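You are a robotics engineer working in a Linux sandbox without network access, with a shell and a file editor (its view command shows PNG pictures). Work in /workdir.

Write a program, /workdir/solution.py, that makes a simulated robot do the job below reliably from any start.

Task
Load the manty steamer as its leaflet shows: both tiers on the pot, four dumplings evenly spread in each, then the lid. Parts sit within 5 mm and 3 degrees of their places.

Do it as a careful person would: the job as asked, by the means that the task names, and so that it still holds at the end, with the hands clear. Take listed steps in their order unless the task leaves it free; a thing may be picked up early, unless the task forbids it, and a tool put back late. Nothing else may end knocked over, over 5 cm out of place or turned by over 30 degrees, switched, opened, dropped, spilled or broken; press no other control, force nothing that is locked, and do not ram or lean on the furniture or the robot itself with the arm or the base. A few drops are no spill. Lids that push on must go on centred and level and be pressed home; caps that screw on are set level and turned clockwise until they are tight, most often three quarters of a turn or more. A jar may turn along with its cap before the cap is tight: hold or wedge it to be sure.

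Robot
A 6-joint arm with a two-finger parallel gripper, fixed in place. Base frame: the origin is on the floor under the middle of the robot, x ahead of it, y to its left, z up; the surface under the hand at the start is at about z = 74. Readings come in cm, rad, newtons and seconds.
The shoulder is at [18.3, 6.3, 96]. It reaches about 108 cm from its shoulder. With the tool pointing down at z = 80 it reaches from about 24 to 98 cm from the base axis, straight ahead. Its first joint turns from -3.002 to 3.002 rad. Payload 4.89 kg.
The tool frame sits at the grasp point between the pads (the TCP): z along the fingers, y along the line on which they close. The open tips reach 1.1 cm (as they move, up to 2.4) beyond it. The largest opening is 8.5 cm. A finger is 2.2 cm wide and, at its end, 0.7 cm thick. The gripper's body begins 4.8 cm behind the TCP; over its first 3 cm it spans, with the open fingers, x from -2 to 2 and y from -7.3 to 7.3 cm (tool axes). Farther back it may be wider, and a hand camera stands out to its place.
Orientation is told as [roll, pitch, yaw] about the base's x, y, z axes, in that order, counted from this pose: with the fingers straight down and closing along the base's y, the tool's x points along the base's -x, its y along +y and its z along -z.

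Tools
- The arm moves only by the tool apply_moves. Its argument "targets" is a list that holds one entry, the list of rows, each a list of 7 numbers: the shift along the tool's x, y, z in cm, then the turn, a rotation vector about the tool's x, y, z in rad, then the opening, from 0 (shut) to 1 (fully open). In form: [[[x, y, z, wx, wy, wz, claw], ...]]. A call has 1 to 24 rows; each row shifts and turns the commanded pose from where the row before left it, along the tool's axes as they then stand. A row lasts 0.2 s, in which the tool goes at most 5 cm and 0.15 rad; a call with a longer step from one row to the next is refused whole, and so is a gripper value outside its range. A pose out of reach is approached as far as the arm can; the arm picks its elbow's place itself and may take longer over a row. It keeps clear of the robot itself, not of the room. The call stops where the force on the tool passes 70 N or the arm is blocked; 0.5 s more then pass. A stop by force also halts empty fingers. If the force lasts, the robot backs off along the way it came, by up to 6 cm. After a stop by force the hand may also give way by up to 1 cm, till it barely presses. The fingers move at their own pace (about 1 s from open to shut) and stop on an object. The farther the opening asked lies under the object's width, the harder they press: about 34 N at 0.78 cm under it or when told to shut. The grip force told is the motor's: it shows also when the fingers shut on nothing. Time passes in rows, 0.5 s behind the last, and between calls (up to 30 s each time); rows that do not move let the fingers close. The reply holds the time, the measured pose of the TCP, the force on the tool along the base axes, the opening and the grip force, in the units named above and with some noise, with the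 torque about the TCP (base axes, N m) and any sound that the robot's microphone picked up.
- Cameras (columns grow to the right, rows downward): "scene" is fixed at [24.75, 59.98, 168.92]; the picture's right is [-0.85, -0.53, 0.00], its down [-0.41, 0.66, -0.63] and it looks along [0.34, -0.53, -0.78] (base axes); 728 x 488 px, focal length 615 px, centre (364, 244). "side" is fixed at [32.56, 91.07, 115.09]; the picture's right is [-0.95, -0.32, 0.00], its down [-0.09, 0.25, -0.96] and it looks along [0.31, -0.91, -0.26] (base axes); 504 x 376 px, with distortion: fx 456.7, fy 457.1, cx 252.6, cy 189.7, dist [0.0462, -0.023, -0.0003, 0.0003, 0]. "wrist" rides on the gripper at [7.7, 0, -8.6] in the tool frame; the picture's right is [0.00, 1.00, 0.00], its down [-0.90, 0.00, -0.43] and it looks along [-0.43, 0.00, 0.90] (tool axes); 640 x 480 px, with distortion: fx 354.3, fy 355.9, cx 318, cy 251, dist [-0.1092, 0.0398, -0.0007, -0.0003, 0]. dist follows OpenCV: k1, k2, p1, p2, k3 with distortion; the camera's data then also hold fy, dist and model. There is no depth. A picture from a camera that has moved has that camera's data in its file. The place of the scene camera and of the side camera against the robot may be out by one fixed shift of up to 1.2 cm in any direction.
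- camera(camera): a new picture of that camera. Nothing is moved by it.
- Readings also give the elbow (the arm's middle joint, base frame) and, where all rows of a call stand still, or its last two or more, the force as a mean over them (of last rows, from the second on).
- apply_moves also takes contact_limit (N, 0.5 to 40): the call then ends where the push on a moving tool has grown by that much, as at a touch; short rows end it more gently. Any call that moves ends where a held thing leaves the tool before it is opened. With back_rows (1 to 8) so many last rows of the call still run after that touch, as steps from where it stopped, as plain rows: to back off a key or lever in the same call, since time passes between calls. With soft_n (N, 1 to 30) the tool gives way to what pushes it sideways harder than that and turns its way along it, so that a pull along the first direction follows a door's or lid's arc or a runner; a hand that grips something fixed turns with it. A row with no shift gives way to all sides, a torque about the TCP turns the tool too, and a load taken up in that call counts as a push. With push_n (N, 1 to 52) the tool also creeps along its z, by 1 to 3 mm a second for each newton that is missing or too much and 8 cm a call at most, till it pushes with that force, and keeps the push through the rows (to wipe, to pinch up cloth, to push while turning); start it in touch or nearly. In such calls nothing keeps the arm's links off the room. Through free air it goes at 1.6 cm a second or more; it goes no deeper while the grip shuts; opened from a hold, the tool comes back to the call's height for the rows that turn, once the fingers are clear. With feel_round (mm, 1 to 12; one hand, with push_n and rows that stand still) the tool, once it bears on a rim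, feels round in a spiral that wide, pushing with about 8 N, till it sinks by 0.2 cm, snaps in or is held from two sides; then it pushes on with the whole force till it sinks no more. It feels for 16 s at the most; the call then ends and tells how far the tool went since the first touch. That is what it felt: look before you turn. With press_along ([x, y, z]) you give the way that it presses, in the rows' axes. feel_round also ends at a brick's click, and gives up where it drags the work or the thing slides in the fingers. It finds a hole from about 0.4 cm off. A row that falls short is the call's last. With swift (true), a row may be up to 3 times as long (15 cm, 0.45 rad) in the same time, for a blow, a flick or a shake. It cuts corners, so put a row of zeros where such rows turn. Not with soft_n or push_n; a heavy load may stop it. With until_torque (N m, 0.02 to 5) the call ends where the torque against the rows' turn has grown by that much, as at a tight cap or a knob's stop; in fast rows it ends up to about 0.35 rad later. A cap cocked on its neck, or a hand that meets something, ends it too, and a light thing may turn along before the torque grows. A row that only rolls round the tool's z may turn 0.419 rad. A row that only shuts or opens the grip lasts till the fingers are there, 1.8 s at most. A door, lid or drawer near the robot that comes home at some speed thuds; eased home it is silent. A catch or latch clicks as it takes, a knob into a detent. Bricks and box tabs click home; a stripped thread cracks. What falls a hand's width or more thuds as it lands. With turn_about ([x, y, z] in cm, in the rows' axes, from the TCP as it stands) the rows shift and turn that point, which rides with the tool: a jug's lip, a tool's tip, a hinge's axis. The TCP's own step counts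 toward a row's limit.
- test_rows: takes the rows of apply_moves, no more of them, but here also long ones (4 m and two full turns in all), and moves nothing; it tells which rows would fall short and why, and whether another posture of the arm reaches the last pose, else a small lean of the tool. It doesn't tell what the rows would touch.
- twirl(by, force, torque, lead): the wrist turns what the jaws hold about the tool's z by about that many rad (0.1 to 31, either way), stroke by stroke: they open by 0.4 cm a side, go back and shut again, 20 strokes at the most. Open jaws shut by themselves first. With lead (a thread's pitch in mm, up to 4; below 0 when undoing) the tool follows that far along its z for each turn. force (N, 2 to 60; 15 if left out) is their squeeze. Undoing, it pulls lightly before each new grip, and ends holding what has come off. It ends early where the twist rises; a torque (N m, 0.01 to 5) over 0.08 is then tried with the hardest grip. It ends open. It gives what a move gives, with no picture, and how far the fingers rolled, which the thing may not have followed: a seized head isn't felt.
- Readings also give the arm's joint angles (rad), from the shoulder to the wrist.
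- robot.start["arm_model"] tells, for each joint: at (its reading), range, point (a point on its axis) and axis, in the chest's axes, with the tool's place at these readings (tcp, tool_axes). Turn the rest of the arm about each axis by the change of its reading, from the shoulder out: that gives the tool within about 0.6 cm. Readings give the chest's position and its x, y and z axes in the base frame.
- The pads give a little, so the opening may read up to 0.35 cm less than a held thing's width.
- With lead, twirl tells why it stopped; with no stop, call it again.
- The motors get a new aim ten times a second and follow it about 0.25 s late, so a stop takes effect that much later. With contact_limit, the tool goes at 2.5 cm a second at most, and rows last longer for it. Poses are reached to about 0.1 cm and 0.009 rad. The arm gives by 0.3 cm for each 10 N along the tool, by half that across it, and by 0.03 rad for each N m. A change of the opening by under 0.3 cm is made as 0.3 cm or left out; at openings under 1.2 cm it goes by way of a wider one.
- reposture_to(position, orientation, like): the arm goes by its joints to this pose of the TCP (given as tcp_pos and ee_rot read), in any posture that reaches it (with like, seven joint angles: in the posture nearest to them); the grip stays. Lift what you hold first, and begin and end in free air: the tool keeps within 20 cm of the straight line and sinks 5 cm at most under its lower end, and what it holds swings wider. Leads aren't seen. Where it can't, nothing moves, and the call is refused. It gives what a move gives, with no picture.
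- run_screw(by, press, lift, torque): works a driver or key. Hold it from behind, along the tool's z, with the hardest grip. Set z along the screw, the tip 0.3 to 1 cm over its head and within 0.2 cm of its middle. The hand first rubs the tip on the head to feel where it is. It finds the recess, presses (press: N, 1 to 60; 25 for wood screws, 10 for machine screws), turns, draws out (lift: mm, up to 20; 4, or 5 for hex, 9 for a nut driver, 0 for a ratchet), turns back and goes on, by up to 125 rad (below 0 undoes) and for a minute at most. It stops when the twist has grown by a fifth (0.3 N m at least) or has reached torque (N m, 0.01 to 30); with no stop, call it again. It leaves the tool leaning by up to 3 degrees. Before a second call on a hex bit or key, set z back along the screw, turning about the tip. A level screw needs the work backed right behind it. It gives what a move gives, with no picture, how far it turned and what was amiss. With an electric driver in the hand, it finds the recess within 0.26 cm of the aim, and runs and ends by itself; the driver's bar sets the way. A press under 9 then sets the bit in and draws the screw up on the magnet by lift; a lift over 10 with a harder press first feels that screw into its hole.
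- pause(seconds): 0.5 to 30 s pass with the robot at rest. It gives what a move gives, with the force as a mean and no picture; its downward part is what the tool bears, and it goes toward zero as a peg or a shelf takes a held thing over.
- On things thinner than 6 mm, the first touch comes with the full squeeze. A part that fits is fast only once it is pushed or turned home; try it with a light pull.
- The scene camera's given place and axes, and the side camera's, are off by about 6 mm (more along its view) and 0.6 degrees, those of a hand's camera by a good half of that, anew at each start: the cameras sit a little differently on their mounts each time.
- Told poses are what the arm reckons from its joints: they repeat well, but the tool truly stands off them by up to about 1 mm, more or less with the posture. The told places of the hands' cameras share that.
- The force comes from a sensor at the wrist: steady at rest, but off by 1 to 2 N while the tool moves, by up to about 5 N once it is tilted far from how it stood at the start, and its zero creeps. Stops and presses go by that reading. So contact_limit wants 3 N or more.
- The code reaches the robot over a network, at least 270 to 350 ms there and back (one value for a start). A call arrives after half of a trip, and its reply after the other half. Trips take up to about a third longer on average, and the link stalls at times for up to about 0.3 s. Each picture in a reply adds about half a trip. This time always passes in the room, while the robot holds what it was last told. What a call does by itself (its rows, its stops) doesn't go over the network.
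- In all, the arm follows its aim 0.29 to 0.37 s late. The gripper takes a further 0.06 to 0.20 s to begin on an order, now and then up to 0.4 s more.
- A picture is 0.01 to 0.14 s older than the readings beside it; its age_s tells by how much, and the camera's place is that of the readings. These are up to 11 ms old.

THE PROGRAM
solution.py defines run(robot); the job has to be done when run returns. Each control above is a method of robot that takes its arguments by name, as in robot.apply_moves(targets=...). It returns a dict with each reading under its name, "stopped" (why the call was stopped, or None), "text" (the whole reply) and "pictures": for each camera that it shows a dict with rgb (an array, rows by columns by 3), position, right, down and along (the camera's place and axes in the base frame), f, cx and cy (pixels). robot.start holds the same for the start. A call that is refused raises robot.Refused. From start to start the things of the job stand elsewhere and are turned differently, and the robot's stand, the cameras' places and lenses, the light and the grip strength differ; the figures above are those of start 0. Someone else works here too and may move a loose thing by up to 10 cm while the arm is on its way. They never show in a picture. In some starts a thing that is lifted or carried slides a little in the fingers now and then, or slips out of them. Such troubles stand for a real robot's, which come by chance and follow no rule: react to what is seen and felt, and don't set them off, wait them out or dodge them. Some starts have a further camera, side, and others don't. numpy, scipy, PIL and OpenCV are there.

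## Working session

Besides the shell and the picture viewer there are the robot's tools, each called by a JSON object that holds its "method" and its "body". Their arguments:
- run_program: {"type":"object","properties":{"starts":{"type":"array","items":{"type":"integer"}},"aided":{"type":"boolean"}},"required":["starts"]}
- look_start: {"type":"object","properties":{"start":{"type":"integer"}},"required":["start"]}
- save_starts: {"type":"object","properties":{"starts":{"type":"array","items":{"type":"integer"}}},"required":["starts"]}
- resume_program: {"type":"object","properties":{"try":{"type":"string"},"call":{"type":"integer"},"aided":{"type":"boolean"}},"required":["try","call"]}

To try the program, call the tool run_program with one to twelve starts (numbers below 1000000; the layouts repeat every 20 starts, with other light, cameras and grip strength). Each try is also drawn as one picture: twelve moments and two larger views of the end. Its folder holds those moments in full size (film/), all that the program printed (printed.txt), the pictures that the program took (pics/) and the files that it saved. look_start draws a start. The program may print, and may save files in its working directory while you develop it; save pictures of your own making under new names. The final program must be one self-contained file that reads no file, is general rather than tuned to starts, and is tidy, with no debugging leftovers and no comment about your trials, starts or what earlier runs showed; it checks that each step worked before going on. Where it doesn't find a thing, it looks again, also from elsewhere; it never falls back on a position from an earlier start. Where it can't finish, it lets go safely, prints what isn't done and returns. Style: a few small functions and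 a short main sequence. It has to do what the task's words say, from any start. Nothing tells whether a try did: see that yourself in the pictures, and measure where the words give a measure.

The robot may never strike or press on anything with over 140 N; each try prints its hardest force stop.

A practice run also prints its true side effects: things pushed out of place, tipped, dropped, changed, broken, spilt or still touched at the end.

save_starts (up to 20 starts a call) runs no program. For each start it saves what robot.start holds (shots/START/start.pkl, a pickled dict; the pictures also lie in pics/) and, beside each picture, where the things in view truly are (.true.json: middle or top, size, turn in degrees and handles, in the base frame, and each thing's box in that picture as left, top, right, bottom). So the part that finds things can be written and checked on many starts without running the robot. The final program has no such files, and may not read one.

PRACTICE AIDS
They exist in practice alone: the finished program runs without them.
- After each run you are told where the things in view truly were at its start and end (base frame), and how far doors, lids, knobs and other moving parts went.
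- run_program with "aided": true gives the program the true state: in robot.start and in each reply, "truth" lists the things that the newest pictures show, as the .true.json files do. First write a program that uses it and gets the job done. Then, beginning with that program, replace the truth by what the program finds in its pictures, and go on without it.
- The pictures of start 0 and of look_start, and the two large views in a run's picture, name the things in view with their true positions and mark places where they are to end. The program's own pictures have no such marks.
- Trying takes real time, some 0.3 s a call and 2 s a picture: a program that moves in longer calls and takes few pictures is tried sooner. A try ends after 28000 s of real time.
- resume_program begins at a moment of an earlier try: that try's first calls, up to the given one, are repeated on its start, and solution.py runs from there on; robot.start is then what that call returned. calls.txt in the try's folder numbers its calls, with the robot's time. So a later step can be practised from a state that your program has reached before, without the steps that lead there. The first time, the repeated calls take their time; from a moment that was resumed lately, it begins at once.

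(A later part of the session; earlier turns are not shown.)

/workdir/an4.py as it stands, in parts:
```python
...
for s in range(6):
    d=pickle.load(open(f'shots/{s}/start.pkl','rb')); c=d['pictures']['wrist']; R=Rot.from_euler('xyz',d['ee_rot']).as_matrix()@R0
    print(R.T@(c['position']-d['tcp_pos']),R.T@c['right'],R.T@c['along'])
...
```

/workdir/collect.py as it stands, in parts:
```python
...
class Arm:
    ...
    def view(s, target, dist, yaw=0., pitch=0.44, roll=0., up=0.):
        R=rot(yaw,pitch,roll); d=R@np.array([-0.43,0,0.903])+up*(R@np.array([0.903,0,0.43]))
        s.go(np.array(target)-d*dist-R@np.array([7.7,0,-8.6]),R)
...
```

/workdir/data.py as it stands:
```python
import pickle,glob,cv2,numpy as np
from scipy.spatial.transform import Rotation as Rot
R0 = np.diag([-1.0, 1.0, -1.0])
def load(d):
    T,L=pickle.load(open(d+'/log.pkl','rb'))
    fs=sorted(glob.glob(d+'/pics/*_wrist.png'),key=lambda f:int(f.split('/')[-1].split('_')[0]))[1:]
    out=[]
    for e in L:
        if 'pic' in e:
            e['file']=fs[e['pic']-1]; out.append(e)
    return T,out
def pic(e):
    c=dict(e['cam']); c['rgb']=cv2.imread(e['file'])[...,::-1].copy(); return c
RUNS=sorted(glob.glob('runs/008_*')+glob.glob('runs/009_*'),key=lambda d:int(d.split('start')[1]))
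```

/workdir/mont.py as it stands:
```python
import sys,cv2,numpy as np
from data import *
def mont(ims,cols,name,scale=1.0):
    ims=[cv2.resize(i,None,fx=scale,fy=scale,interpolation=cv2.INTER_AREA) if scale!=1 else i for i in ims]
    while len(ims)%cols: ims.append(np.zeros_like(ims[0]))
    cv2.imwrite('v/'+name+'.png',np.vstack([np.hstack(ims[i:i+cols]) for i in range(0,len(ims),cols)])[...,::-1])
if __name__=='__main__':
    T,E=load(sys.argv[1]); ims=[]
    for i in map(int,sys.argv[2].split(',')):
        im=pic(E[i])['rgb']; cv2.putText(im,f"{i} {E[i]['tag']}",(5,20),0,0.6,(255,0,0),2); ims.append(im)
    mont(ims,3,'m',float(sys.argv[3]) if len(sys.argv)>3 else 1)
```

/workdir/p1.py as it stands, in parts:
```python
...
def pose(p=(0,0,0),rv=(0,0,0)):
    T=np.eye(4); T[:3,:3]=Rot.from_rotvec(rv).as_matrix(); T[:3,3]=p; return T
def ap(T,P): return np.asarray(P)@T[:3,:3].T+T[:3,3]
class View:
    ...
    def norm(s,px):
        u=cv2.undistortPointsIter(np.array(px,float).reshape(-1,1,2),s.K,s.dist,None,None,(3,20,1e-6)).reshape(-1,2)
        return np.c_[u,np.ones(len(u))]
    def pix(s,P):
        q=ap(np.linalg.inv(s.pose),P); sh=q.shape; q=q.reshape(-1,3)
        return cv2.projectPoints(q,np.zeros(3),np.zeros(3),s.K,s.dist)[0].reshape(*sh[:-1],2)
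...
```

```bash
cd /workdir; cat > p3.py <<'EOF'
from p1 import *
out=pickle.load(open('mounts.pkl','rb'))
def scan(items,zs,rs,absolute=False):
    S=0; th=np.linspace(0,2*np.pi,120,endpoint=False); Z,R,A=np.meshgrid(zs,rs,th,indexing='ij')
    for v,c in items:
        px=v.pix(np.stack([c[0]+R*np.cos(A),c[1]+R*np.sin(A),Z],-1)).astype(np.float32)
        I=cv2.remap(v.g,px.reshape(-1,120,2),None,cv2.INTER_LINEAR).reshape(Z.shape)
        G=np.gradient(I,axis=1); S=S+(np.sqrt(np.abs(G)) if absolute else G).mean(2)
    return S
zs=np.arange(79,80.2,0.05); rs=np.arange(8.5,9.6,0.025)
items=[(View(pic(e),out[d][0]),out[d][1]) for d in RUNS for e in load(d)[1][3:7]]
S=scan(items,zs,rs)
for z,s in zip(zs,S): print('%.2f  %.3f %.3f  %.2f %.2f'%(z,rs[s.argmax()],rs[s.argmin()],s.max(),s.min()))
# lid
def get(e,name): return [t for t in e['truth'] if name in t['name']][0]
items=[]
for d in RUNS:
    for e in load(d)[1]:
        if e['tag'] in ('lpre','lid','lgrip'): items.append((View(pic(e),out[d][0]),get(e,'lid')['centre']))
zs=np.arange(74,76,0.1); rs=np.arange(8.7,9.7,0.025)
S=scan(items,zs,rs,True)
for z,s in zip(zs,S): print('%.2f  %.3f  %.2f'%(z,rs[s.argmax()],s.max()))
# orthophotos of the pot
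ims=[]
for d in RUNS[:6]:
    e=load(d)[1][7]; v=View(pic(e),out[d][0]); t=get(e,'pot'); g=np.arange(-13,13,0.05); X,Y=np.meshgrid(g,g)
    P=ap(pose([*t['centre'][:2],81.3],[0,0,np.radians(t['yaw'])]),np.stack([X,Y,0*X],-1))
    ims.append(cv2.remap(v.rgb,v.pix(P).astype(np.float32),None,cv2.INTER_LINEAR))
from mont import mont
mont(ims,3,'m')
EOF
python p3.py
```

```text
79.00  9.025 9.275  2.30 -2.94
79.05  9.000 9.250  2.47 -3.37
79.10  8.975 9.250  2.65 -3.81
79.15  8.950 9.225  2.85 -4.31
79.20  8.925 9.225  3.06 -4.69
79.25  8.900 9.200  3.26 -5.20
79.30  8.875 9.175  3.42 -5.50
79.35  8.875 9.175  3.57 -5.89
79.40  8.850 9.150  3.66 -5.95
79.45  8.825 9.150  3.64 -5.94
79.50  8.800 9.125  3.46 -5.67
79.55  8.775 9.125  3.20 -5.17
79.60  8.750 9.100  2.94 -4.76
79.65  8.725 9.075  2.69 -4.25
79.70  8.700 9.075  2.45 -3.83
79.75  8.675 9.050  2.22 -3.43
79.80  8.650 9.050  2.02 -3.12
79.85  8.625 9.050  1.86 -2.83
79.90  8.600 9.025  1.74 -2.60
79.95  8.575 9.025  1.62 -2.40
80.00  8.550 9.000  1.51 -2.21
80.05  8.500 9.000  1.42 -2.06
80.10  8.500 8.975  1.22 -1.91
80.15  8.500 8.950  0.94 -1.78
80.20  8.500 8.925  0.71 -1.68
74.00  9.350  4.12
74.10  9.400  4.26
74.20  9.350  4.36
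74.30  9.350  4.53
74.40  9.350  4.66
74.50  9.300  4.84
74.60  9.300  5.03
74.70  9.275  5.27
74.80  9.250  5.55
74.90  9.250  5.89
75.00  9.225  6.32
75.10  9.200  6.82
75.20  9.175  7.04
75.30  9.150  6.99
75.40  9.125  6.72
75.50  9.100  6.32
75.60  9.100  6.00
75.70  9.100  5.71
75.80  9.075  5.49
75.90  9.075  5.38
```

View /workdir/v/m.png

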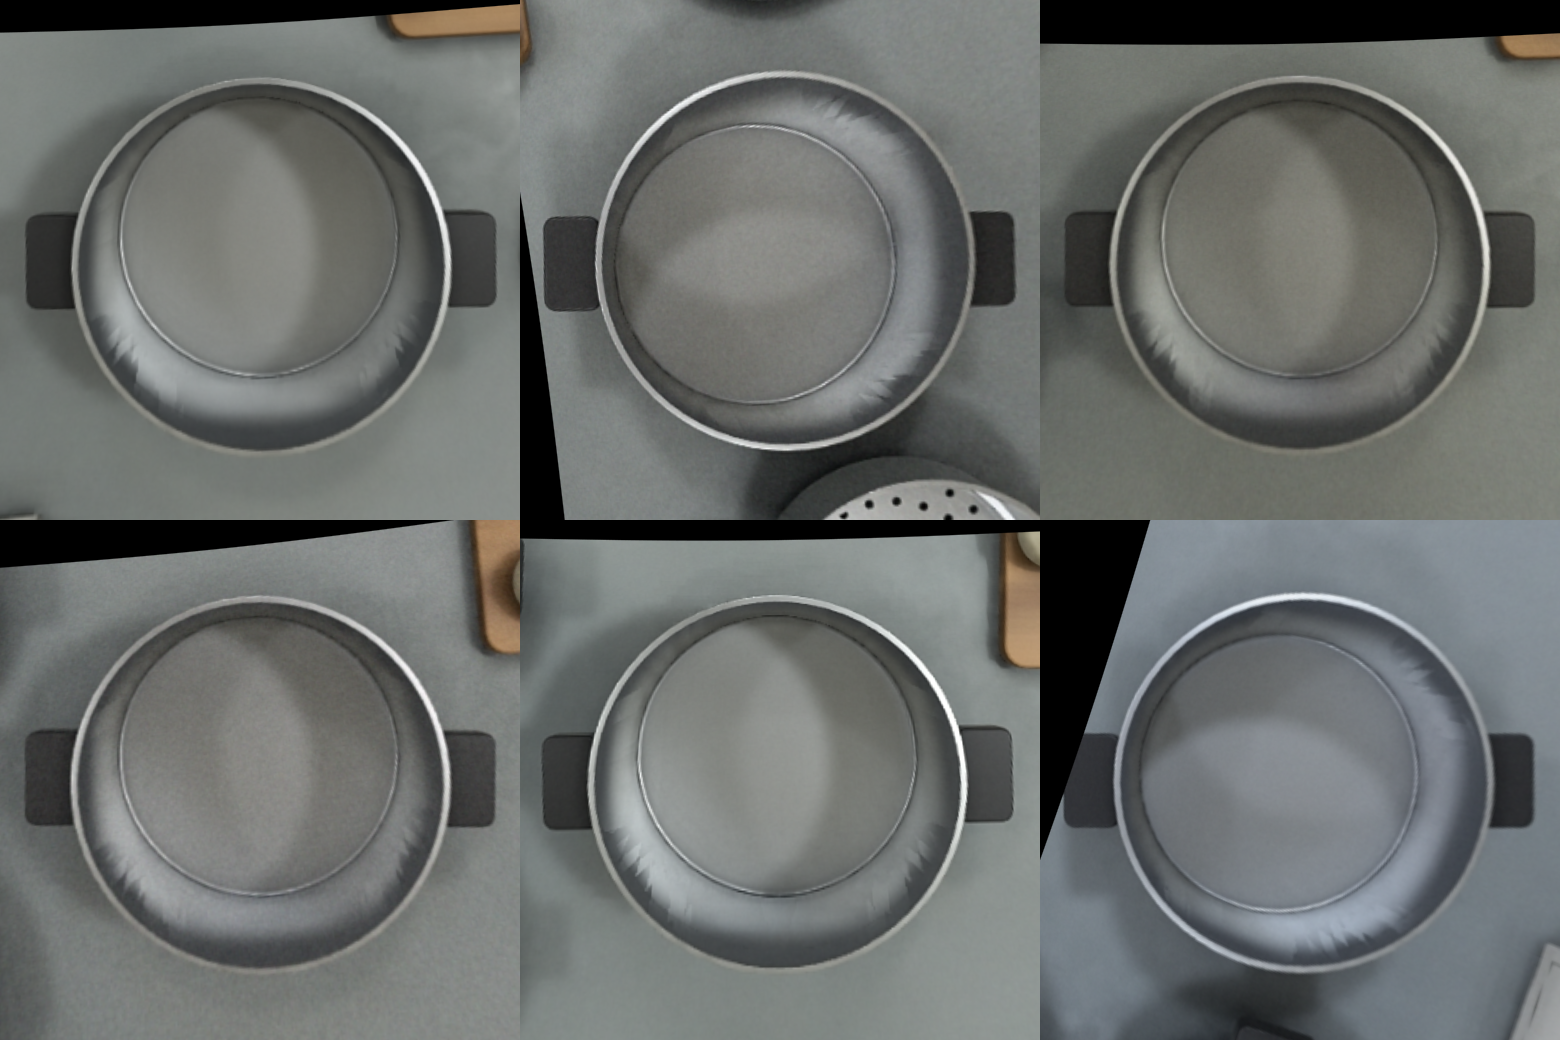

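```bash
cd /workdir; cat > p4.py <<'EOF'
from p1 import *
out=pickle.load(open('mounts.pkl','rb'))
def col(v,c,r,z):
    g=np.arange(-r,r,0.1); X,Y=np.meshgrid(g,g); k=X**2+Y**2<r*r
    px=v.pix(np.c_[c[0]+X[k],c[1]+Y[k],np.full(k.sum(),z)]).round().astype(int)
    ok=(px[:,0]>0)&(px[:,0]<640)&(px[:,1]>0)&(px[:,1]<280); px=px[ok]
    im=cv2.GaussianBlur(v.rgb.astype(np.float32),(0,0),1)[px[:,1],px[:,0]]+4
    return np.c_[np.log(im[:,0]/im[:,1]),np.log(im[:,1]/im[:,2]),im[:,1]]
f=lambda a:'[%5.2f %5.2f|%5.2f %5.2f|%3d]'%(*np.percentile(a[:,0],[2,98]),*np.percentile(a[:,1],[2,98]),np.median(a[:,2]))
for d in RUNS:
    T,E=load(d); m,x=out[d]
    steel=np.vstack([col(View(pic(e),m),x,7,74.3) for e in E[3:7]]); w=np.median(steel,0)*[1,1,0]
    D=[];B=[];S=[];Tb=[];I=[]
    for e in E:
        if e['tag'] in('dpre','dtop'):
            v=View(pic(e),m); D+=[col(v,t['centre'],1.8,t['centre'][2]-0.3) for t in e['truth'] if 'frozen' in t['name'] and t['centre'][2]<78 and np.hypot(*(np.array(t['centre'][:2])-v.pose[:2,3]))<10]
        if e['tag']=='stack':
            v=View(pic(e),m); I+=[col(v,t['centre'],1.8,t['centre'][2]-0.3) for t in e['truth'] if 'frozen' in t['name'] and t['centre'][2]>82 and v.pose[2,3]-t['centre'][2]<32]
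    e=[e for e in E if e['tag']=='lid'][0]; v=View(pic(e),m); t=[t for t in e['truth'] if 'lid' in t['name']][0]
    Tb=np.vstack([col(v,np.array(t['centre'][:2])+o,1,74) for o in ([-11,0],[0,11],[0,-11],[-8,-8])])
    b=[t for t in T if 'board' in t['name']]; b=b or [t for t in E[0]['truth'] if 'board' in t['name']]
    e=[e for e in E if e['tag']=='dtop'][-1]; B=col(View(pic(e),m),b[0]['centre'],4,75.2)
    print(d[-7:],'w',w[:2],'dump',f(np.vstack(D)-w),'in',f(np.vstack(I)-w),'table',f(Tb-w),'board',f(B-w) if len(B) else '','steel',f(steel-w))
EOF
python p4.py
```

```text
_start1 w [-0.011  0.029] dump [ 0.04  0.07| 0.14  0.18|173] in [-0.00  0.07| 0.00  0.19|149] table [-0.04 -0.02|-0.01  0.01|137] board [ 0.26  0.33| 0.37  0.43|109] steel [-0.02  0.01|-0.02  0.04|137]
_start2 w [-0.005  0.014] dump [ 0.04  0.07| 0.14  0.19|185] in [-0.00  0.07| 0.00  0.19|161] table [-0.05 -0.02|-0.02  0.01|142] board [ 0.26  0.31| 0.32  0.41|115] steel [-0.02  0.01|-0.02  0.03|153]
_start3 w [0.003 0.053] dump [ 0.04  0.07| 0.13  0.19|184] in [-0.00  0.07| 0.01  0.21|153] table [-0.04 -0.02|-0.01  0.01|145] board [ 0.26  0.32| 0.31  0.42|102] steel [-0.02  0.02|-0.02  0.04|144]
_start4 w [0.002 0.014] dump [ 0.04  0.07| 0.13  0.19|186] in [-0.00  0.07| 0.00  0.20|163] table [-0.04 -0.02|-0.01  0.02|140] board [ 0.26  0.32| 0.33  0.41|121] steel [-0.02  0.02|-0.02  0.03|146]
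_start5 w [-0.021  0.019] dump [ 0.04  0.07| 0.13  0.18|198] in [-0.00  0.07|-0.00  0.19|159] table [-0.04 -0.02|-0.01  0.00|155] board [ 0.26  0.31| 0.32  0.41|115] steel [-0.03  0.01|-0.02  0.03|153]
_start7 w [-0.037 -0.05 ] dump [ 0.05  0.07| 0.14  0.18|194] in [-0.00  0.07| 0.00  0.19|166] table [-0.05 -0.03|-0.01  0.01|140] board [ 0.26  0.30| 0.30  0.39|116] steel [-0.03  0.02|-0.03  0.03|154]
_start8 w [0.022 0.019] dump [ 0.04  0.07| 0.13  0.19|185] in [-0.01  0.08| 0.01  0.21|152] table [-0.05 -0.02|-0.02  0.02|138] board [ 0.26  0.32| 0.33  0.41|103] steel [-0.02  0.03|-0.02  0.04|146]
_start9 w [-0.041 -0.004] dump [ 0.05  0.07| 0.13  0.18|202] in [-0.00  0.07| 0.00  0.20|159] table [-0.04 -0.02|-0.01  0.01|150] board [ 0.26  0.31| 0.34  0.42|113] steel [-0.04  0.02|-0.01  0.04|158]
start10 w [0.002 0.025] dump [ 0.04  0.07| 0.13  0.18|192] in [-0.00  0.07| 0.01  0.20|137] table [-0.04 -0.02|-0.01  0.00|139] board [ 0.26  0.31| 0.35  0.40|122] steel [-0.02  0.01|-0.02  0.04|129]
start11 w [-0.04  -0.009] dump [ 0.04  0.07| 0.13  0.18|182] in [-0.00  0.07|-0.00  0.19|152] table [-0.05 -0.02|-0.01 -0.00|150] board [ 0.26  0.31| 0.30  0.40|100] steel [-0.03  0.01|-0.02  0.03|141]
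start12 w [-0.322 -0.198] dump [ 0.03  0.08| 0.13  0.20|237] in [ 0.04  0.06| 0.13  0.17|202] table [-0.04 -0.02|-0.01  0.00|181] board [ 0.05  0.30| 0.15  0.40|147] steel [-0.13  0.03|-0.05  0.20|187]
start13 w [-0.046  0.028] dump [ 0.03  0.07| 0.11  0.19|168] in [-0.00  0.07| 0.01  0.19|132] table [-0.04 -0.02|-0.01  0.01|141] board [ 0.25  0.31| 0.35  0.43|100] steel [-0.03  0.02|-0.02  0.04|134]Traceback (most recent call last):
  File "/workdir/p4.py", line 22, in <module>
    e=[e for e in E if e['tag']=='dtop'][-1]; B=col(View(pic(e),m),b[0]['centre'],4,75.2)
                                                                   ~^^^
IndexError: list index out of range
```

{"method": "save_starts", "body": {"starts": [100,101,102,103,104,105,106,107,108,109,110,111,112,113,114,115,116,117,118,119]}}

```text
shots/100: start.pkl, pics/000_scene.true.json, pics/000_wrist.true.json, pics/000_side.true.json
shots/101: start.pkl, pics/000_scene.true.json, pics/000_wrist.true.json, pics/000_side.true.json
shots/102: start.pkl, pics/000_scene.true.json, pics/000_wrist.true.json, pics/000_side.true.json
shots/103: start.pkl, pics/000_scene.true.json, pics/000_wrist.true.json, pics/000_side.true.json
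shots/104: start.pkl, pics/000_scene.true.json, pics/000_wrist.true.json, pics/000_side.true.json
shots/105: start.pkl, pics/000_scene.true.json, pics/000_wrist.true.json, pics/000_side.true.json
shots/106: start.pkl, pics/000_scene.true.json, pics/000_wrist.true.json, pics/000_side.true.json
shots/107: start.pkl, pics/000_scene.true.json, pics/000_wrist.true.json, pics/000_side.true.json
shots/108: start.pkl, pics/000_scene.true.json, pics/000_wrist.true.json, pics/000_side.true.json
shots/109: start.pkl, pics/000_scene.true.json, pics/000_wrist.true.json, pics/000_side.true.json
shots/110: start.pkl, pics/000_scene.true.json, pics/000_wrist.true.json, pics/000_side.true.json
shots/111: start.pkl, pics/000_scene.true.json, pics/000_wrist.true.json, pics/000_side.true.json
shots/112: start.pkl, pics/000_scene.true.json, pics/000_wrist.true.json, pics/000_side.true.json
shots/113: start.pkl, pics/000_scene.true.json, pics/000_wrist.true.json, pics/000_side.true.json
shots/114: start.pkl, pics/000_scene.true.json, pics/000_wrist.true.json, pics/000_side.true.json
shots/115: start.pkl, pics/000_scene.true.json, pics/000_wrist.true.json, pics/000_side.true.json
shots/116: start.pkl, pics/000_scene.true.json, pics/000_wrist.true.json, pics/000_side.true.json
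shots/117: start.pkl, pics/000_scene.true.json, pics/000_wrist.true.json, pics/000_side.true.json
shots/118: start.pkl, pics/000_scene.true.json, pics/000_wrist.true.json, pics/000_side.true.json
shots/119: start.pkl, pics/000_scene.true.json, pics/000_wrist.true.json, pics/000_side.true.json
```

```bash
cd /workdir; cat > p5.py <<'EOF'
from p1 import *
from mont import mont
ims=[]
for s in list(range(20))+list(range(100,120)):
    d=pickle.load(open(f'shots/{s}/start.pkl','rb')); c=d['pictures']['wrist']; im=c['rgb'].copy(); cv2.putText(im,str(s),(260,460),0,2,(255,0,0),4); ims.append(im)
mont(ims,8,'m',0.33)
import json
for s in (0,100,1,101,2,102):
    T=json.load(open(f'shots/{s}/pics/000_scene.true.json'))['things']; d=pickle.load(open(f'shots/{s}/start.pkl','rb'))
    print(s,d['tcp_pos'],[(t['name'][-4:],t['centre']) for t in T if 'frozen' not in t['name']], d['pictures']['wrist']['dist'], d['pictures']['wrist']['f'])
EOF
python p5.py
```

```text
0 [41.11, -38.95, 106.26] [(' pot', [52.6, -13.4, 78.2]), ('tier', [42.0, 12.5, 76.8]), ('tier', [63.0, 12.5, 76.8]), (' lid', [63.7, -36.8, 76.9]), ('oard', [40.7, -43.5, 74.6])] [-0.109  0.04  -0.001 -0.     0.   ] 354.3
100 [26.08, -41.14, 110.58] [(' pot', [52.6, -13.4, 78.2]), ('tier', [42.0, 12.5, 76.8]), ('tier', [63.0, 12.5, 76.8]), (' lid', [63.7, -36.8, 76.9]), ('oard', [40.7, -43.5, 74.6])] [-0.109  0.04  -0.001 -0.     0.   ] 354.3
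1 [13.97, -48.53, 110.74] [(' pot', [55.5, -24.7, 78.2]), ('tier', [35.8, 7.6, 76.8]), ('tier', [56.8, 9.4, 76.8]), (' lid', [57.8, -51.0, 76.9]), ('oard', [35.7, -48.5, 74.6])] [-0.109  0.04  -0.001 -0.     0.   ] 354.3
101 [56.01, -13.4, 107.3] [(' pot', [55.5, -24.7, 78.2]), ('tier', [35.8, 7.6, 76.8]), ('tier', [56.8, 9.4, 76.8]), (' lid', [57.8, -51.0, 76.9]), ('flet', [81.2, 10.1, 88.3]), ('flet', [86.4, -36.0, 88.3])] [-0.109  0.04  -0.001 -0.     0.   ] 354.3
2 [55.28, -20.19, 109.02] [(' pot', [70.5, -19.1, 78.2]), ('tier', [51.2, 8.0, 76.8]), ('tier', [75.9, 2.6, 76.8]), (' lid', [74.5, -44.1, 76.9]), ('oard', [50.7, -48.5, 74.6])] [-0.109  0.04  -0.001 -0.     0.   ] 354.3
102 [40.61, -34.04, 107.7] [(' pot', [70.5, -19.1, 78.2]), ('tier', [51.2, 8.0, 76.8]), ('tier', [75.9, 2.6, 76.8]), (' lid', [74.5, -44.1, 76.9]), ('oard', [50.7, -48.5, 74.6])] [-0.109  0.04  -0.001 -0.     0.   ] 354.3
```

View /workdir/v/m.png

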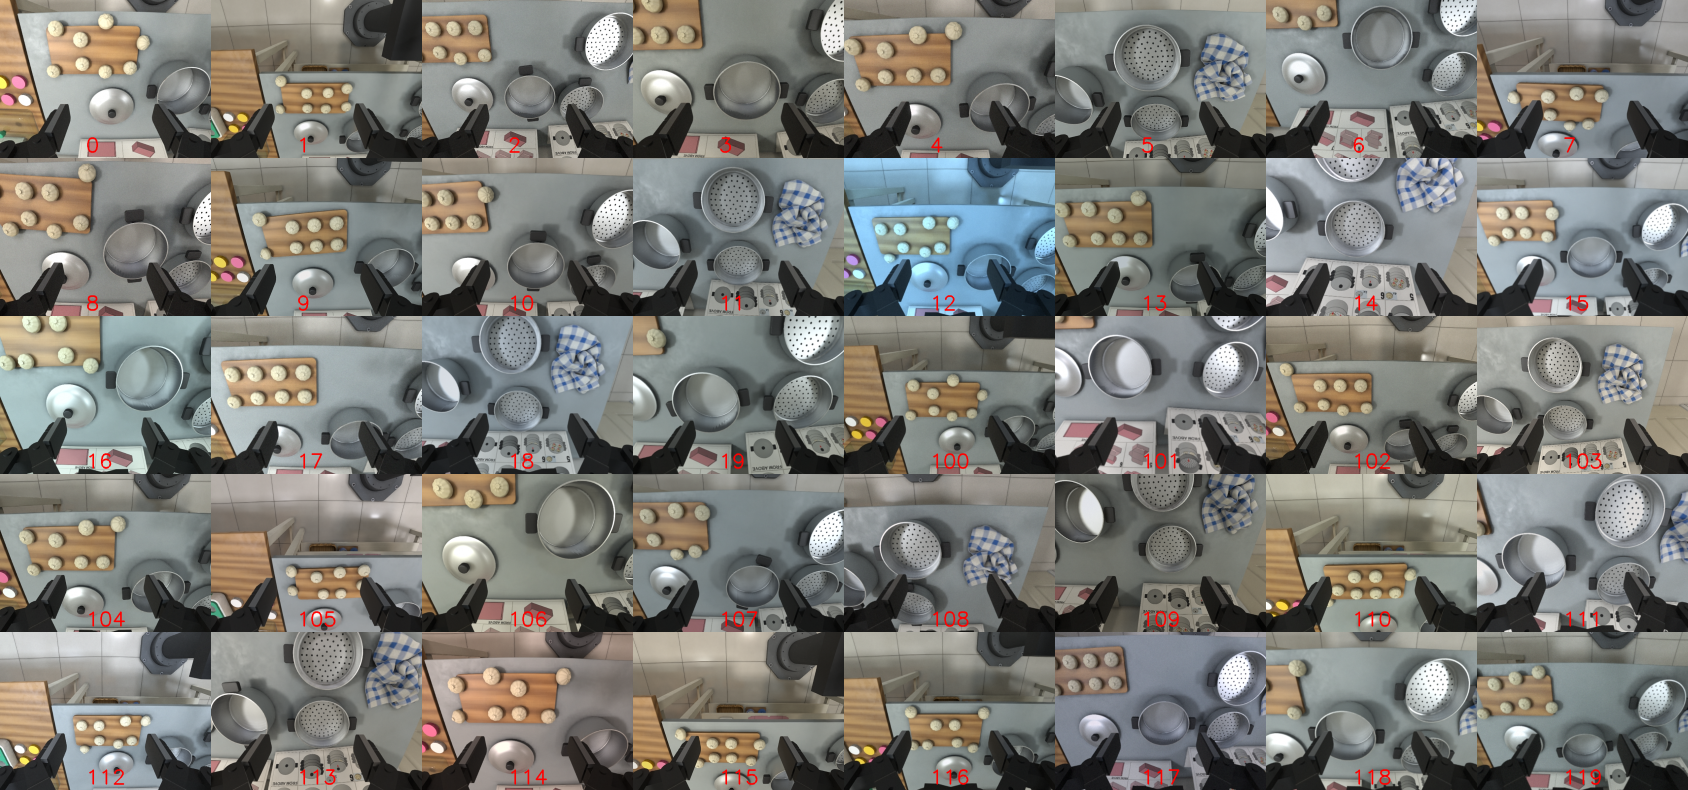

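```bash
cd /workdir; cat > vision.py <<'EOF'
import cv2
import numpy as np
from scipy.optimize import least_squares
from scipy.spatial import cKDTree
from scipy.spatial.transform import Rotation

HOLES = np.array([[radius * np.cos(a), radius * np.sin(a), 0]
                  for radius, count in ((1.2, 4), (2.8, 10), (4.4, 16), (6.0, 22), (7.4, 26))
                  for a in np.arange(count) * 2 * np.pi / count])
HOLE_TREE = cKDTree(HOLES)
RIM_RADIUS, LID_RADIUS, KNOB_RADIUS = 9.0, 9.17, 1.6
DOUGH = np.array([1.056, 1.0, 0.852])


def frame(position=(0, 0, 0), turn=(0, 0, 0)):
    """The 4 x 4 pose with this position and this rotation vector."""
    pose = np.eye(4)
    pose[:3, :3], pose[:3, 3] = Rotation.from_rotvec(turn).as_matrix(), position
    return pose


def carry(pose, points):
    return np.asarray(points) @ pose[:3, :3].T + pose[:3, 3]


def heading(pose):
    return np.arctan2(pose[1, 0], pose[0, 0])


def tilt(pose):
    return np.arccos(np.clip(pose[2, 2], -1, 1))


def circle(count):
    angles = np.arange(count) * 2 * np.pi / count
    return np.column_stack([np.cos(angles), np.sin(angles), np.zeros(count)])


def peaks(score, least, window):
    """Columns and rows of the local maxima, refined between pixels, the best first."""
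    top = (score == cv2.dilate(score, np.ones((window, window)))) & (score > least)
    rows, cols = np.nonzero(top[1:-1, 1:-1])
    rows, cols = rows + 1, cols + 1
    mid = score[rows, cols]
    def vertex(before, after):
        return (after - before) / (4 * mid - 2 * before - 2 * after + 1e-12)
    found = np.column_stack([cols + vertex(score[rows, cols - 1], score[rows, cols + 1]),
                             rows + vertex(score[rows - 1, cols], score[rows + 1, cols])])
    return found[np.argsort(-mid)]


class View:
    """A picture of the wrist camera with its geometry; mount corrects the camera's told place."""

    def __init__(self, picture, mount):
        self.rgb = np.asarray(picture["rgb"], np.float32)
        self.grey = np.log(self.rgb.mean(2) + 10)
        axes = np.column_stack([picture["right"], picture["down"], picture["along"]])
        self.told = frame(picture["position"], Rotation.from_matrix(axes).as_rotvec())
        self.pose = self.told @ mount
        self.focal = np.array([picture["f"], picture.get("fy", picture["f"])])
        self.middle = np.array([picture["cx"], picture["cy"]])
        self.lens = np.array(picture.get("dist", np.zeros(5)), float)

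    def distort(self, flat):
        k1, k2, p1, p2, k3 = self.lens
        x, y = flat[..., 0], flat[..., 1]
        r2 = np.minimum(x * x + y * y, 2.5)
        gain = 1 + r2 * (k1 + r2 * (k2 + r2 * k3))
        return np.stack([x * gain + 2 * p1 * x * y + p2 * (r2 + 2 * x * x),
                         y * gain + 2 * p2 * x * y + p1 * (r2 + 2 * y * y)], -1)

    def pixels(self, points):
        local = carry(np.linalg.inv(self.pose), points)
        return self.distort(local[..., :2] / np.maximum(local[..., 2:], 1e-3)) * self.focal + self.middle

    def rays(self, pixels):
        """The pixels' directions in the camera's own axes."""
        seen = flat = (np.reshape(pixels, (-1, 2)) - self.middle) / self.focal
        for _ in range(12):
            flat = flat + seen - self.distort(flat)
        return np.column_stack([flat, np.ones(len(flat))])

    def sample(self, image, points):
        """The image's values at a grid of points in space; NaN outside the picture."""
        return cv2.remap(image, self.pixels(points).astype(np.float32), None, cv2.INTER_LINEAR,
                         borderValue=(np.nan,) * 3)


def on_plane(camera, rays, plane):
    """Where a camera's rays meet the xy plane of a pose, in that pose's axes."""
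    local = np.linalg.inv(plane) @ camera
    ways = rays @ local[:3, :3].T
    return local[:3, 3] - ways * local[2, 3] / np.minimum(ways[:, 2:], -1e-3)


def adjust(pose, misfit, level):
    """Fits a pose robustly: all of it, or if it is level only x, y and heading."""
    free = np.array([1, 1, 0, 0, 0, 1] if level else [1] * 6, bool)
    def moved(values):
        step = np.zeros(6)
        step[free] = values
        return pose @ frame(step[:3], step[3:] / 10)
    fit = least_squares(lambda v: np.append(misfit(moved(v)), 0.01 * v), np.zeros(free.sum()),
                        loss="cauchy", f_scale=0.05)
    return moved(fit.x)


def spots(view, distance):
    """Rays to the small round spots that may be a tier's holes."""
    sigma = 0.2 * view.focal[0] / distance
    smooth = cv2.GaussianBlur(view.grey, (0, 0), sigma)
    xx, yy, xy = (cv2.Sobel(smooth, cv2.CV_32F, *order) / 4 for order in ((2, 0), (0, 2), (1, 1)))
    return view.rays(peaks(sigma ** 4 * (xx * yy - xy * xy), 0.003, 2 * int(2 * sigma) + 1)[:400])


def vote_holes(points, reach):
    """The shift and turn at which the hole pattern meets most of the points."""
    cell, best = 0.2, (-1, np.eye(4))
    count = int(2 * reach / cell)
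    points = points[np.abs(points).max(1) < reach + 8]
    for turn in np.arange(0, np.pi, 0.04):
        shifts = (points[:, None, :2] - carry(frame(turn=(0, 0, turn)), HOLES)[:, :2]).reshape(-1, 2)
        cols, rows = ((shifts[np.abs(shifts).max(1) < reach - cell] + reach) / cell).astype(int).T
        votes = np.bincount(rows * count + cols, minlength=count ** 2).reshape(count, count)
        _, most, _, place = cv2.minMaxLoc(cv2.GaussianBlur(votes.astype(np.float32), (0, 0), 0.8))
        if most > best[0]:
            best = most, frame([*((np.array(place) + 0.5) * cell - reach), 0], (0, 0, turn))
    return best[1]


def match_holes(camera, rays, pose, within):
    """The rays that hit holes of a tier in this pose, and those holes."""
    gaps, which = HOLE_TREE.query(on_plane(camera, rays, pose))
    return rays[gaps < within], HOLES[which[gaps < within]]


def fit_tier(view, guess, reach):
    """The pose of a tier's floor within reach of the guess, and how many holes bear it out."""
    rays = spots(view, 1.1 * abs(carry(np.linalg.inv(guess), view.pose[:3, 3])[2]))
    pose = guess @ vote_holes(on_plane(view.pose, rays, guess), reach)
    for within in (0.45, 0.45, 0.3, 0.2):
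        hits, holes = match_holes(view.pose, rays, pose, within)
        pose = adjust(pose, lambda p: (on_plane(view.pose, hits, p) - holes)[:, :2].ravel(), False)
    return pose, len(match_holes(view.pose, rays, pose, 0.12)[0])
EOF
cat > ev.py <<'EOF'
from data import *
from vision import *
import time
np.set_printoptions(precision=2,suppress=True,linewidth=200)
MOUNT={d:m[0] for d,m in pickle.load(open('mounts.pkl','rb')).items()}
def things(e,name): return [t for t in e['truth'] if name in t['name'] and 'board' not in t['name'] and 'centre' in t]
def wrap(a,per=360): return (a+per/2)%per-per/2
def stats(name,a):
    a=np.array(a,float); print('%-8s n=%d'%(name,len(a)),'mean',a.mean(0),'sd',a.std(0),'min',a.min(0),'max',a.max(0))
EOF
cat > e1.py <<'EOF'
from ev import *
rng=np.random.default_rng(0); res={}
t0=time.time()
for d in RUNS:
    T,E=load(d)
    for i,e in enumerate(E):
        if e['tag'] not in ('survey','tier','tpre','tgrip','tlift','tcarry','tover','stack','dover') or i==7: continue
        v=View(pic(e),MOUNT[d]); ts=things(e,'tier')
        if not ts: continue
        if e['tag'] in('stack','dover','tlift','tcarry','tover'): ts=[max(ts,key=lambda t:t['centre'][2])]
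        elif e['tag']=='survey':
            if i!=2: continue
        else: ts=[min([t for t in ts if t['centre'][2]<78] or ts,key=lambda t:np.linalg.norm(np.array(t['centre'])-e['read']['tcp_pos']))]
        for t in ts:
            c=np.array(t['centre'])-[0,0,2.55]
            p,n=fit_tier(v,frame(c+rng.uniform(-1,1,3)*[1,1,0.3]),3)
            r=[*(carry(p,[0,0,2.55])-t['centre']),wrap(np.degrees(heading(p))-t['yaw'],180),np.degrees(tilt(p))-t['tilt'],n]
            res.setdefault(e['tag'],[]).append(r)
            if np.abs(r[:2]).max()>0.3 or abs(r[3])>1.5: print(d,i,e['tag'],np.array(r))
for k in res: stats(k,res[k])
print(time.time()-t0)
EOF
python e1.py
```

```text
runs/009_start5 2 survey [-0.1  -0.49 -0.1  -0.99  0.1  63.  ]
survey   n=26 mean [-0.01 -0.04 -0.02 -0.05  0.21 72.5 ] sd [0.09 0.13 0.06 0.48 0.08 6.21] min [-0.14 -0.49 -0.12 -0.99  0.06 60.  ] max [ 0.18  0.21  0.11  0.76  0.36 78.  ]
tier     n=26 mean [-0.01  0.02 -0.07 -0.06  0.27 78.  ] sd [0.07 0.06 0.03 0.48 0.09 0.  ] min [-0.12 -0.08 -0.15 -0.99  0.03 78.  ] max [ 0.1   0.14 -0.02  0.7   0.38 78.  ]
tpre     n=26 mean [-0.    0.01 -0.04 -0.01  0.24 75.88] sd [0.11 0.06 0.03 0.48 0.12 0.32] min [-0.23 -0.12 -0.12 -0.93  0.04 75.  ] max [ 0.14  0.13  0.02  0.81  0.48 76.  ]
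tgrip    n=26 mean [-0.01  0.   -0.05  0.01  0.31 57.85] sd [0.1  0.08 0.04 0.38 0.13 2.84] min [-0.2  -0.11 -0.15 -0.88  0.15 50.  ] max [ 0.13  0.17  0.03  0.75  0.63 62.  ]
tlift    n=26 mean [ 0.06  0.03  0.07  0.07  0.36 41.15] sd [0.1  0.08 0.04 0.57 0.36 6.67] min [-0.16 -0.1  -0.02 -1.03 -0.38 29.  ] max [ 0.23  0.2   0.17  1.08  0.97 51.  ]
tcarry   n=26 mean [ 0.    0.02  0.11  0.02  0.18 46.77] sd [0.09 0.08 0.06 0.53 0.46 3.09] min [-0.18 -0.17 -0.04 -0.88 -0.56 37.  ] max [ 0.15  0.15  0.2   1.07  1.24 51.  ]
tover    n=26 mean [-0.03  0.04 -0.02 -0.02 -0.24 51.92] sd [0.1  0.07 0.05 0.51 0.28 3.82] min [-0.22 -0.13 -0.13 -0.98 -0.82 44.  ] max [ 0.15  0.15  0.1   0.92  0.38 58.  ]
stack    n=89 mean [-0.    0.04 -0.05 -0.04  0.28 62.11] sd [ 0.07  0.06  0.03  0.52  0.12 11.71] min [-0.13 -0.11 -0.14 -0.98  0.05 45.  ] max [ 0.13  0.19  0.02  0.92  0.59 78.  ]
dover    n=104 mean [-0.    0.05 -0.04 -0.06  0.29 52.1 ] sd [ 0.08  0.07  0.04  0.51  0.18 17.3 ] min [-0.27 -0.13 -0.14 -1.02  0.04 16.  ] max [ 0.18  0.27  0.05  0.95  1.03 78.  ]
21.00880193710327
```

```bash
cd /workdir; cat >> vision.py <<'EOF'


def ring_places(view, height, radius):
    """Level poses at which the picture may show a circle of this radius, the likeliest first."""
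    span = view.pose[2, 3] - height
    cell = max(span / 300, 0.08)
    middle = on_plane(view.pose, np.array([[0, -0.15, 1]]), frame((0, 0, height)))[0] + (0, 0, height)
    ticks = np.arange(-320, 321) * cell
    plan = view.sample(view.grey, middle + np.stack(np.broadcast_arrays(ticks, ticks[:, None], 0), -1))
    down, across = np.gradient(cv2.GaussianBlur(plan, (0, 0), 1))
    slope = np.nan_to_num(across + 1j * down)
    grain = slope ** 2 / (np.abs(slope) ** 2 + 0.02 ** 2)
    steps = np.arange(-int(radius / cell) - 4, int(radius / cell) + 5)
    spokes = steps + 1j * steps[:, None]
    band = np.exp(-0.5 * ((np.abs(spokes) * cell - radius) / 0.17) ** 2)
    ring = band * np.exp(2j * np.angle(spokes)) / band.sum()
    score = sum(cv2.filter2D(part(grain), -1, part(ring), borderType=cv2.BORDER_CONSTANT) for part in (np.real, np.imag))
    return [frame(middle + [*(ticks[0] + cell * place), 0]) for place in peaks(score, 0.15, 15)[:5]]


def fit_ring(view, pose, radius, bead, level):
    """Fits a circle to a bright bead or to an edge; gives its pose and the share of it that was seen."""
    spokes = circle(120)
    for width in (0.8, 0.4):
        radii = radius + np.arange(-width - 0.24, width + 0.25, 0.02)
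        cuts = view.sample(view.grey, carry(pose, spokes[:, None] * radii[:, None]))
        cuts = cv2.GaussianBlur(cuts, (13, 1), 2.5)
        marks = cuts[:, 12:-12] - (cuts[:, :-24] + cuts[:, 24:]) / 2 if bead else np.abs(cuts[:, 16:-8] - cuts[:, 8:-16])
        marks = np.nan_to_num(marks)
        clear = marks.max(1) > 0.04
        rays = view.rays(view.pixels(carry(pose, spokes * radii[12 + marks.argmax(1), None])[clear]))
        def misfit(trial):
            return np.linalg.norm(on_plane(view.pose, rays, trial), axis=1) - radius
        pose = adjust(pose, misfit, level)
    return pose, np.sum(np.abs(misfit(pose)) < 0.08) / len(spokes)


def handle_turn(view, rim):
    """The heading of the two black handles under a rim, and how much darker they are than what is round them."""
    radii = np.array([10.6, 10.9, 11.2])
    band = view.sample(view.grey, carry(rim, circle(720)[:, None] * radii[:, None] - (0, 0, 1.05))).mean(1)
    band = np.clip(np.nan_to_num(np.nanmedian(band) - band), 0, 0.6)
    offsets = np.abs(np.arange(-50, 51)) / 2
    shape = np.interp(offsets, (10, 15, 25), (1, -1, -1))
    score = correlate1d(band[:360] + band[360:], shape / np.abs(shape).sum(), mode="wrap")
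    return heading(rim) + np.radians(score.argmax() / 2), score.max()


def knob_darkness(view, lid):
    """How much darker the knob's top is than the dome round it."""
    knob, dome = (view.sample(view.grey, carry(lid, circle(24)[None] * r + (0, 0, z))) for r, z in ((1.1, 4.4), (6.5, 1.2)))
    return np.median(np.nan_to_num(dome)) - np.percentile(np.nan_to_num(knob, nan=9), 85)
EOF
sed -i 's/^from scipy.optimize/from scipy.ndimage import correlate1d\nfrom scipy.optimize/' vision.py
cat > e2.py <<'EOF'
from ev import *
res={}; t0=time.time()
for d in RUNS:
    T,E=load(d)
    for i,e in enumerate(E):
        if not (e['tag'] in ('survey','lid','lpre') or i in (7,12)): continue
        v=View(pic(e),MOUNT[d])
        for name,z,R in (('pot',82.35,9.0),('lid',75.22,9.17)):
            if name=='pot' and i>12 or name=='lid' and i in (7,12): continue
            ts=things(e,name)
            for g in ring_places(v,z,R):
                p,s=fit_ring(v,g,R,name=='pot',True)
                if name=='pot': y,k=handle_turn(v,p)
                else: y,k=0,knob_darkness(v,p)
                ok=ts and np.linalg.norm(p[:2,3]-ts[0]['centre'][:2])<1
                if ok: res.setdefault(name+e['tag'][:4]+str(i if i<3 else ''),[]).append([*(p[:2,3]-ts[0]['centre'][:2]),wrap(np.degrees(y)-ts[0]['yaw'],180)*(name=='pot'),s,k])
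                else:
                    res.setdefault('not'+name,[]).append([s,k])
                    if s>0.4 and k>(0.25 if name=='pot' else 0.6): print(d,i,name,p[:2,3],s,k,[t['name'] for t in e['truth'] if 'centre' in t and np.linalg.norm(p[:2,3]-t['centre'][:2])<4])
for k in sorted(res): stats(k,res[k])
print(time.time()-t0)
EOF
python e2.py
```

```text
lidlid   n=13 mean [-0.01  0.04  0.    0.93  0.76] sd [0.05 0.06 0.   0.05 0.07] min [-0.1  -0.04  0.    0.84  0.65] max [0.06 0.14 0.   0.99 0.86]
lidlpre  n=13 mean [-0.02  0.06  0.    0.73  0.86] sd [0.05 0.05 0.   0.05 0.06] min [-0.11 -0.03  0.    0.66  0.76] max [0.05 0.18 0.   0.8  0.94]
lidsurv0 n=13 mean [-0.08 -0.05  0.    0.69  0.86] sd [0.1  0.16 0.   0.07 0.05] min [-0.21 -0.42  0.    0.54  0.79] max [0.17 0.2  0.   0.85 0.95]
lidsurv1 n=13 mean [-0.14  0.08  0.    0.61  0.6 ] sd [0.23 0.19 0.   0.05 0.14] min [-0.7  -0.34  0.    0.53  0.24] max [0.19 0.39 0.   0.69 0.78]
lidsurv2 n=2 mean [0.19 0.33 0.   0.51 0.62] sd [0.12 0.03 0.   0.   0.  ] min [ 0.06  0.3  -0.    0.51  0.61] max [ 0.31  0.36 -0.    0.52  0.62]
notlid   n=271 mean [ 0.2  -0.34] sd [0.06 1.07] min [ 0.07 -9.  ] max [0.39 0.74]
notpot   n=254 mean [0.15 0.18] sd [0.05 0.08] min [0.05 0.01] max [0.28 0.42]
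potstac  n=18 mean [-0.01  0.06 -0.08  0.96  0.45] sd [0.06 0.04 0.65 0.17 0.08] min [-0.12 -0.   -1.01  0.25  0.34] max [0.09 0.16 1.   1.   0.59]
potsurv0 n=13 mean [ 0.02 -0.07 -1.62  0.82  0.33] sd [0.26 0.14 7.63 0.14 0.12] min [ -0.39  -0.43 -27.     0.51   0.09] max [0.43 0.16 5.98 1.   0.45]
potsurv1 n=13 mean [-0.01 -0.01 -0.27  0.99  0.46] sd [0.07 0.11 0.7  0.01 0.05] min [-0.1  -0.28 -1.5   0.96  0.38] max [0.12 0.14 1.   1.   0.54]
potsurv2 n=13 mean [-0.01  0.01  2.58  0.82  0.23] sd [ 0.25  0.12 29.48  0.13  0.1 ] min [ -0.49  -0.24 -29.5    0.54   0.07] max [ 0.36  0.18 83.51  1.    0.39]
pottcar  n=14 mean [-0.02  0.03  2.21  0.75  0.37] sd [0.08 0.06 5.44 0.05 0.14] min [-0.14 -0.06 -1.5   0.67  0.2 ] max [ 0.11  0.17 21.01  0.82  0.56]
16.97808337211609
```

```bash
cd /workdir; python - <<'EOF'
import pickle,json,numpy as np
np.set_printoptions(precision=2,suppress=True,linewidth=200)
for s in (0,101,7):
    d=pickle.load(open(f'shots/{s}/start.pkl','rb')); m=d['arm_model']
    print(s,{k:v for k,v in d.items() if k not in('pictures','arm_model','text')}); print(m if s==0 else str(m)[:300])
from data import *
for d in RUNS:
    T,E=load(d); L={}
    for e in E:
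        for t in e['truth']:
            if 'centre' in t and 'frozen' not in t['name']: L.setdefault((t['name'],round(t['centre'][1]/8)),t)
    print(d[-7:],[(k[0][-6:],t['centre'][:2],t['yaw'])+((t['size'],t['tilt']) if 'leaf' in k[0] and d==RUNS[0] else ()) for k,t in L.items() if 'leaf' in k[0] or 'pot' in k[0] or ('lid' in k[0] and 'steamer' in k[0] and t['centre'][2]<78)])
EOF
ls runs/009_start14/film
```

```text
0 {'stopped': None, 't': 0.0, 'tcp_pos': [41.11, -38.95, 106.26], 'ee_rot': [0.0, 0.0, 0.0], 'contact_force': [0.0, 0.0, 0.0], 'wrist_torque': [0.0, 0.0, 0.0], 'finger_gap': 8.52, 'gripper_force': 0.1, 'joint angles': [-1.096, 0.054, 0.0, 1.721, 1.775, 1.571, -1.096], 'elbow': [7.7, -1.7, 138.38], 'chest position': [-0.0, -0.01, 96.0], 'chest axes': [[1.0, 0.0, 0.0], [0.0, 1.0, 0.0], [0.0, 0.0, 1.0]]}
{'at': [-1.09572, 0.0548, 0.0, 1.72072, 1.77517, 1.5708, -1.09537], 'range': [[-2.96706, 2.96706], [-1.65806, 1.95477], [0.0, 0.0], [0.03491, 2.86234], [-1.15192, 4.76475], [-2.96706, 2.96706], [-3.05433, 3.05433]], 'point': [[6.0, 0.0, 0.0], [18.27, 6.31, 0.0], [18.27, 6.31, 0.0], [7.69, -1.75, 42.44], [25.25, -35.88, 34.47], [36.54, -30.07, 34.47], [41.11, -38.96, 24.47]], 'axis': [[0.0, 0.0, 1.0], [0.8892, 0.4575, 0.0], [0.0, 0.0, 0.0], [0.8892, 0.4575, 0.0], [-0.8892, -0.4575, 0.0], [-0.4575, 0.8892, 0.0003], [-0.0001, 0.0002, -1.0]], 'slides': [False, False, False, False, False, False, False], 'tcp': [41.11, -38.96, 10.26], 'tool_axes': [[-1.0, 0.0003, 0.0001], [0.0003, 1.0, 0.0002], [-0.0001, 0.0002, -1.0]]}
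101 {'stopped': None, 't': 0.0, 'tcp_pos': [56.01, -13.4, 107.3], 'ee_rot': [0.0, 0.0, 0.001], 'contact_force': [0.0, 0.0, 0.0], 'wrist_torque': [0.0, 0.0, 0.0], 'finger_gap': 8.51, 'gripper_force': 0.1, 'joint angles': [-0.524, 0.033, 0.0, 1.716, 1.749, 1.571, -0.525], 'elbow': [7.61, -0.1, 138.47], 'chest position': [-0.02, 0.0, 95.99], 'chest axes': [[1.0, 0.0004, 0.0], [-0.0004, 1.0, 0.0], [0.0, 0.0, 1.0]]}
{'at': [-0.52377, 0.03403, 0.0, 1.71548, 1.74917, 1.57045, -0.525], 'range': [[-2.96706, 2.96706], [-1.65806, 1.95477], [0.0, 0.0], [0.03491, 2.86234], [-1.15192, 4.76475], [-2.96706, 2.96706], [-3.05433, 3.05433]], 'point': [[6.0, 0.0, 0.0], [12.9, 11.95, 0.0], [12.9, 11.95, 0.0], [7.6, -0.12, 42.4
7 {'stopped': None, 't': 0.0, 'tcp_pos': [31.43, -40.11, 101.29], 'ee_rot': [0.0, 0.0, 0.0], 'contact_force': [0.0, 0.0, 0.0], 'wrist_torque': [0.0, 0.0, 0.0], 'finger_gap': 8.51, 'gripper_force': 0.1, 'joint angles': [-1.292, -0.033, 0.0, 1.941, 1.908, 1.571, -1.293], 'elbow': [6.3, 1.6, 138.5], 'chest position': [-0.01, -0.0, 96.0], 'chest axes': [[1.0, 0.0004, 0.0], [-0.0004, 1.0, 0.0], [0.0, 0.0, 1.0]]}
{'at': [-1.29242, -0.03334, 0.0, 1.94168, 1.90799, 1.5708, -1.29277], 'range': [[-2.96706, 2.96706], [-1.65806, 1.95477], [0.0, 0.0], [0.03491, 2.86234], [-1.15192, 4.76475], [-2.96706, 2.96706], [-3.05433, 3.05433]], 'point': [[6.0, 0.0, 0.0], [19.27, 3.79, 0.0], [19.27, 3.79, 0.0], [6.28, 1.55, 42
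_start1 [('er pot', [55.5, -24.7], -87.0), ('er lid', [57.8, -51.0], 159.0), ('eaflet', [81.2, 10.1], -95.0, [42.0, 14.5, 28.7], 0), ('eaflet', [86.4, -36.0], -90.0, [42.0, 14.5, 28.7], 0)]
_start2 [('er pot', [70.5, -19.1], 8.0), ('er lid', [74.5, -44.1], 160.0), ('eaflet', [98.0, 12.1], -87.0), ('eaflet', [101.4, -36.0], -90.0)]
_start3 [('er pot', [69.6, -15.8], -89.0), ('er lid', [74.3, -43.7], -97.0), ('eaflet', [98.0, 20.6], -82.0), ('eaflet', [101.4, -31.0], -90.0)]
_start4 [('er pot', [53.6, -29.0], -84.0), ('er lid', [65.4, -56.5], -23.0), ('eaflet', [88.8, 9.3], -93.0), ('eaflet', [91.4, -46.0], -90.0)]
_start5 [('er pot', [68.2, -14.5], -90.0), ('er lid', [78.9, -46.4], -70.0), ('eaflet', [100.6, 20.6], -84.0), ('eaflet', [106.4, -31.0], -90.0)]
_start7 [('er pot', [69.0, -18.1], -18.0), ('er lid', [73.5, -51.7], -4.0), ('eaflet', [94.5, 8.2], -87.0), ('eaflet', [101.4, -36.0], -90.0)]
_start8 [('er pot', [62.1, -15.0], -173.0), ('er lid', [75.1, -38.9], -70.0), ('eaflet', [99.9, 17.7], -90.0), ('eaflet', [101.4, -31.0], -90.0), ('er lid', [77.2, -47.2], -70.0)]
_start9 [('er pot', [50.4, -14.2], -93.0), ('er lid', [63.8, -41.5], -104.0), ('eaflet', [89.8, 24.9], -92.0), ('eaflet', [91.4, -31.0], -90.0)]
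start10 [('er pot', [70.9, -7.2], 178.0), ('er lid', [81.1, -32.5], -116.0), ('eaflet', [105.4, 21.3], -89.0), ('eaflet', [106.4, -26.0], -90.0)]
start11 [('er pot', [64.2, -8.2], -92.0), ('er lid', [74.2, -37.0], 45.0), ('eaflet', [94.1, 27.8], -94.0), ('eaflet', [101.4, -26.0], -90.0)]
start12 [('er pot', [53.0, -23.7], -93.0), ('er lid', [61.8, -48.6], 100.0), ('eaflet', [87.7, 15.6], -90.0), ('eaflet', [91.4, -41.0], -90.0)]
start13 [('er pot', [64.7, -13.4], 2.0), ('er lid', [66.5, -39.1], -178.0), ('eaflet', [89.0, 14.5], -84.0), ('eaflet', [96.4, -31.0], -90.0)]
start14 [('er pot', [50.7, -14.0], -91.0), ('er lid', [60.1, -43.7], -50.0), ('eaflet', [80.2, 13.4], -95.0), ('eaflet', [86.4, -31.0], -90.0)]
00_0s.png
01_18s.png
02_44s.png
03_63s.png
04_92s.png
05_114s.png
06_147s.png
07_173s.png
08_218s.png
09_261s.png
10_328s.png
11_375s.png
```

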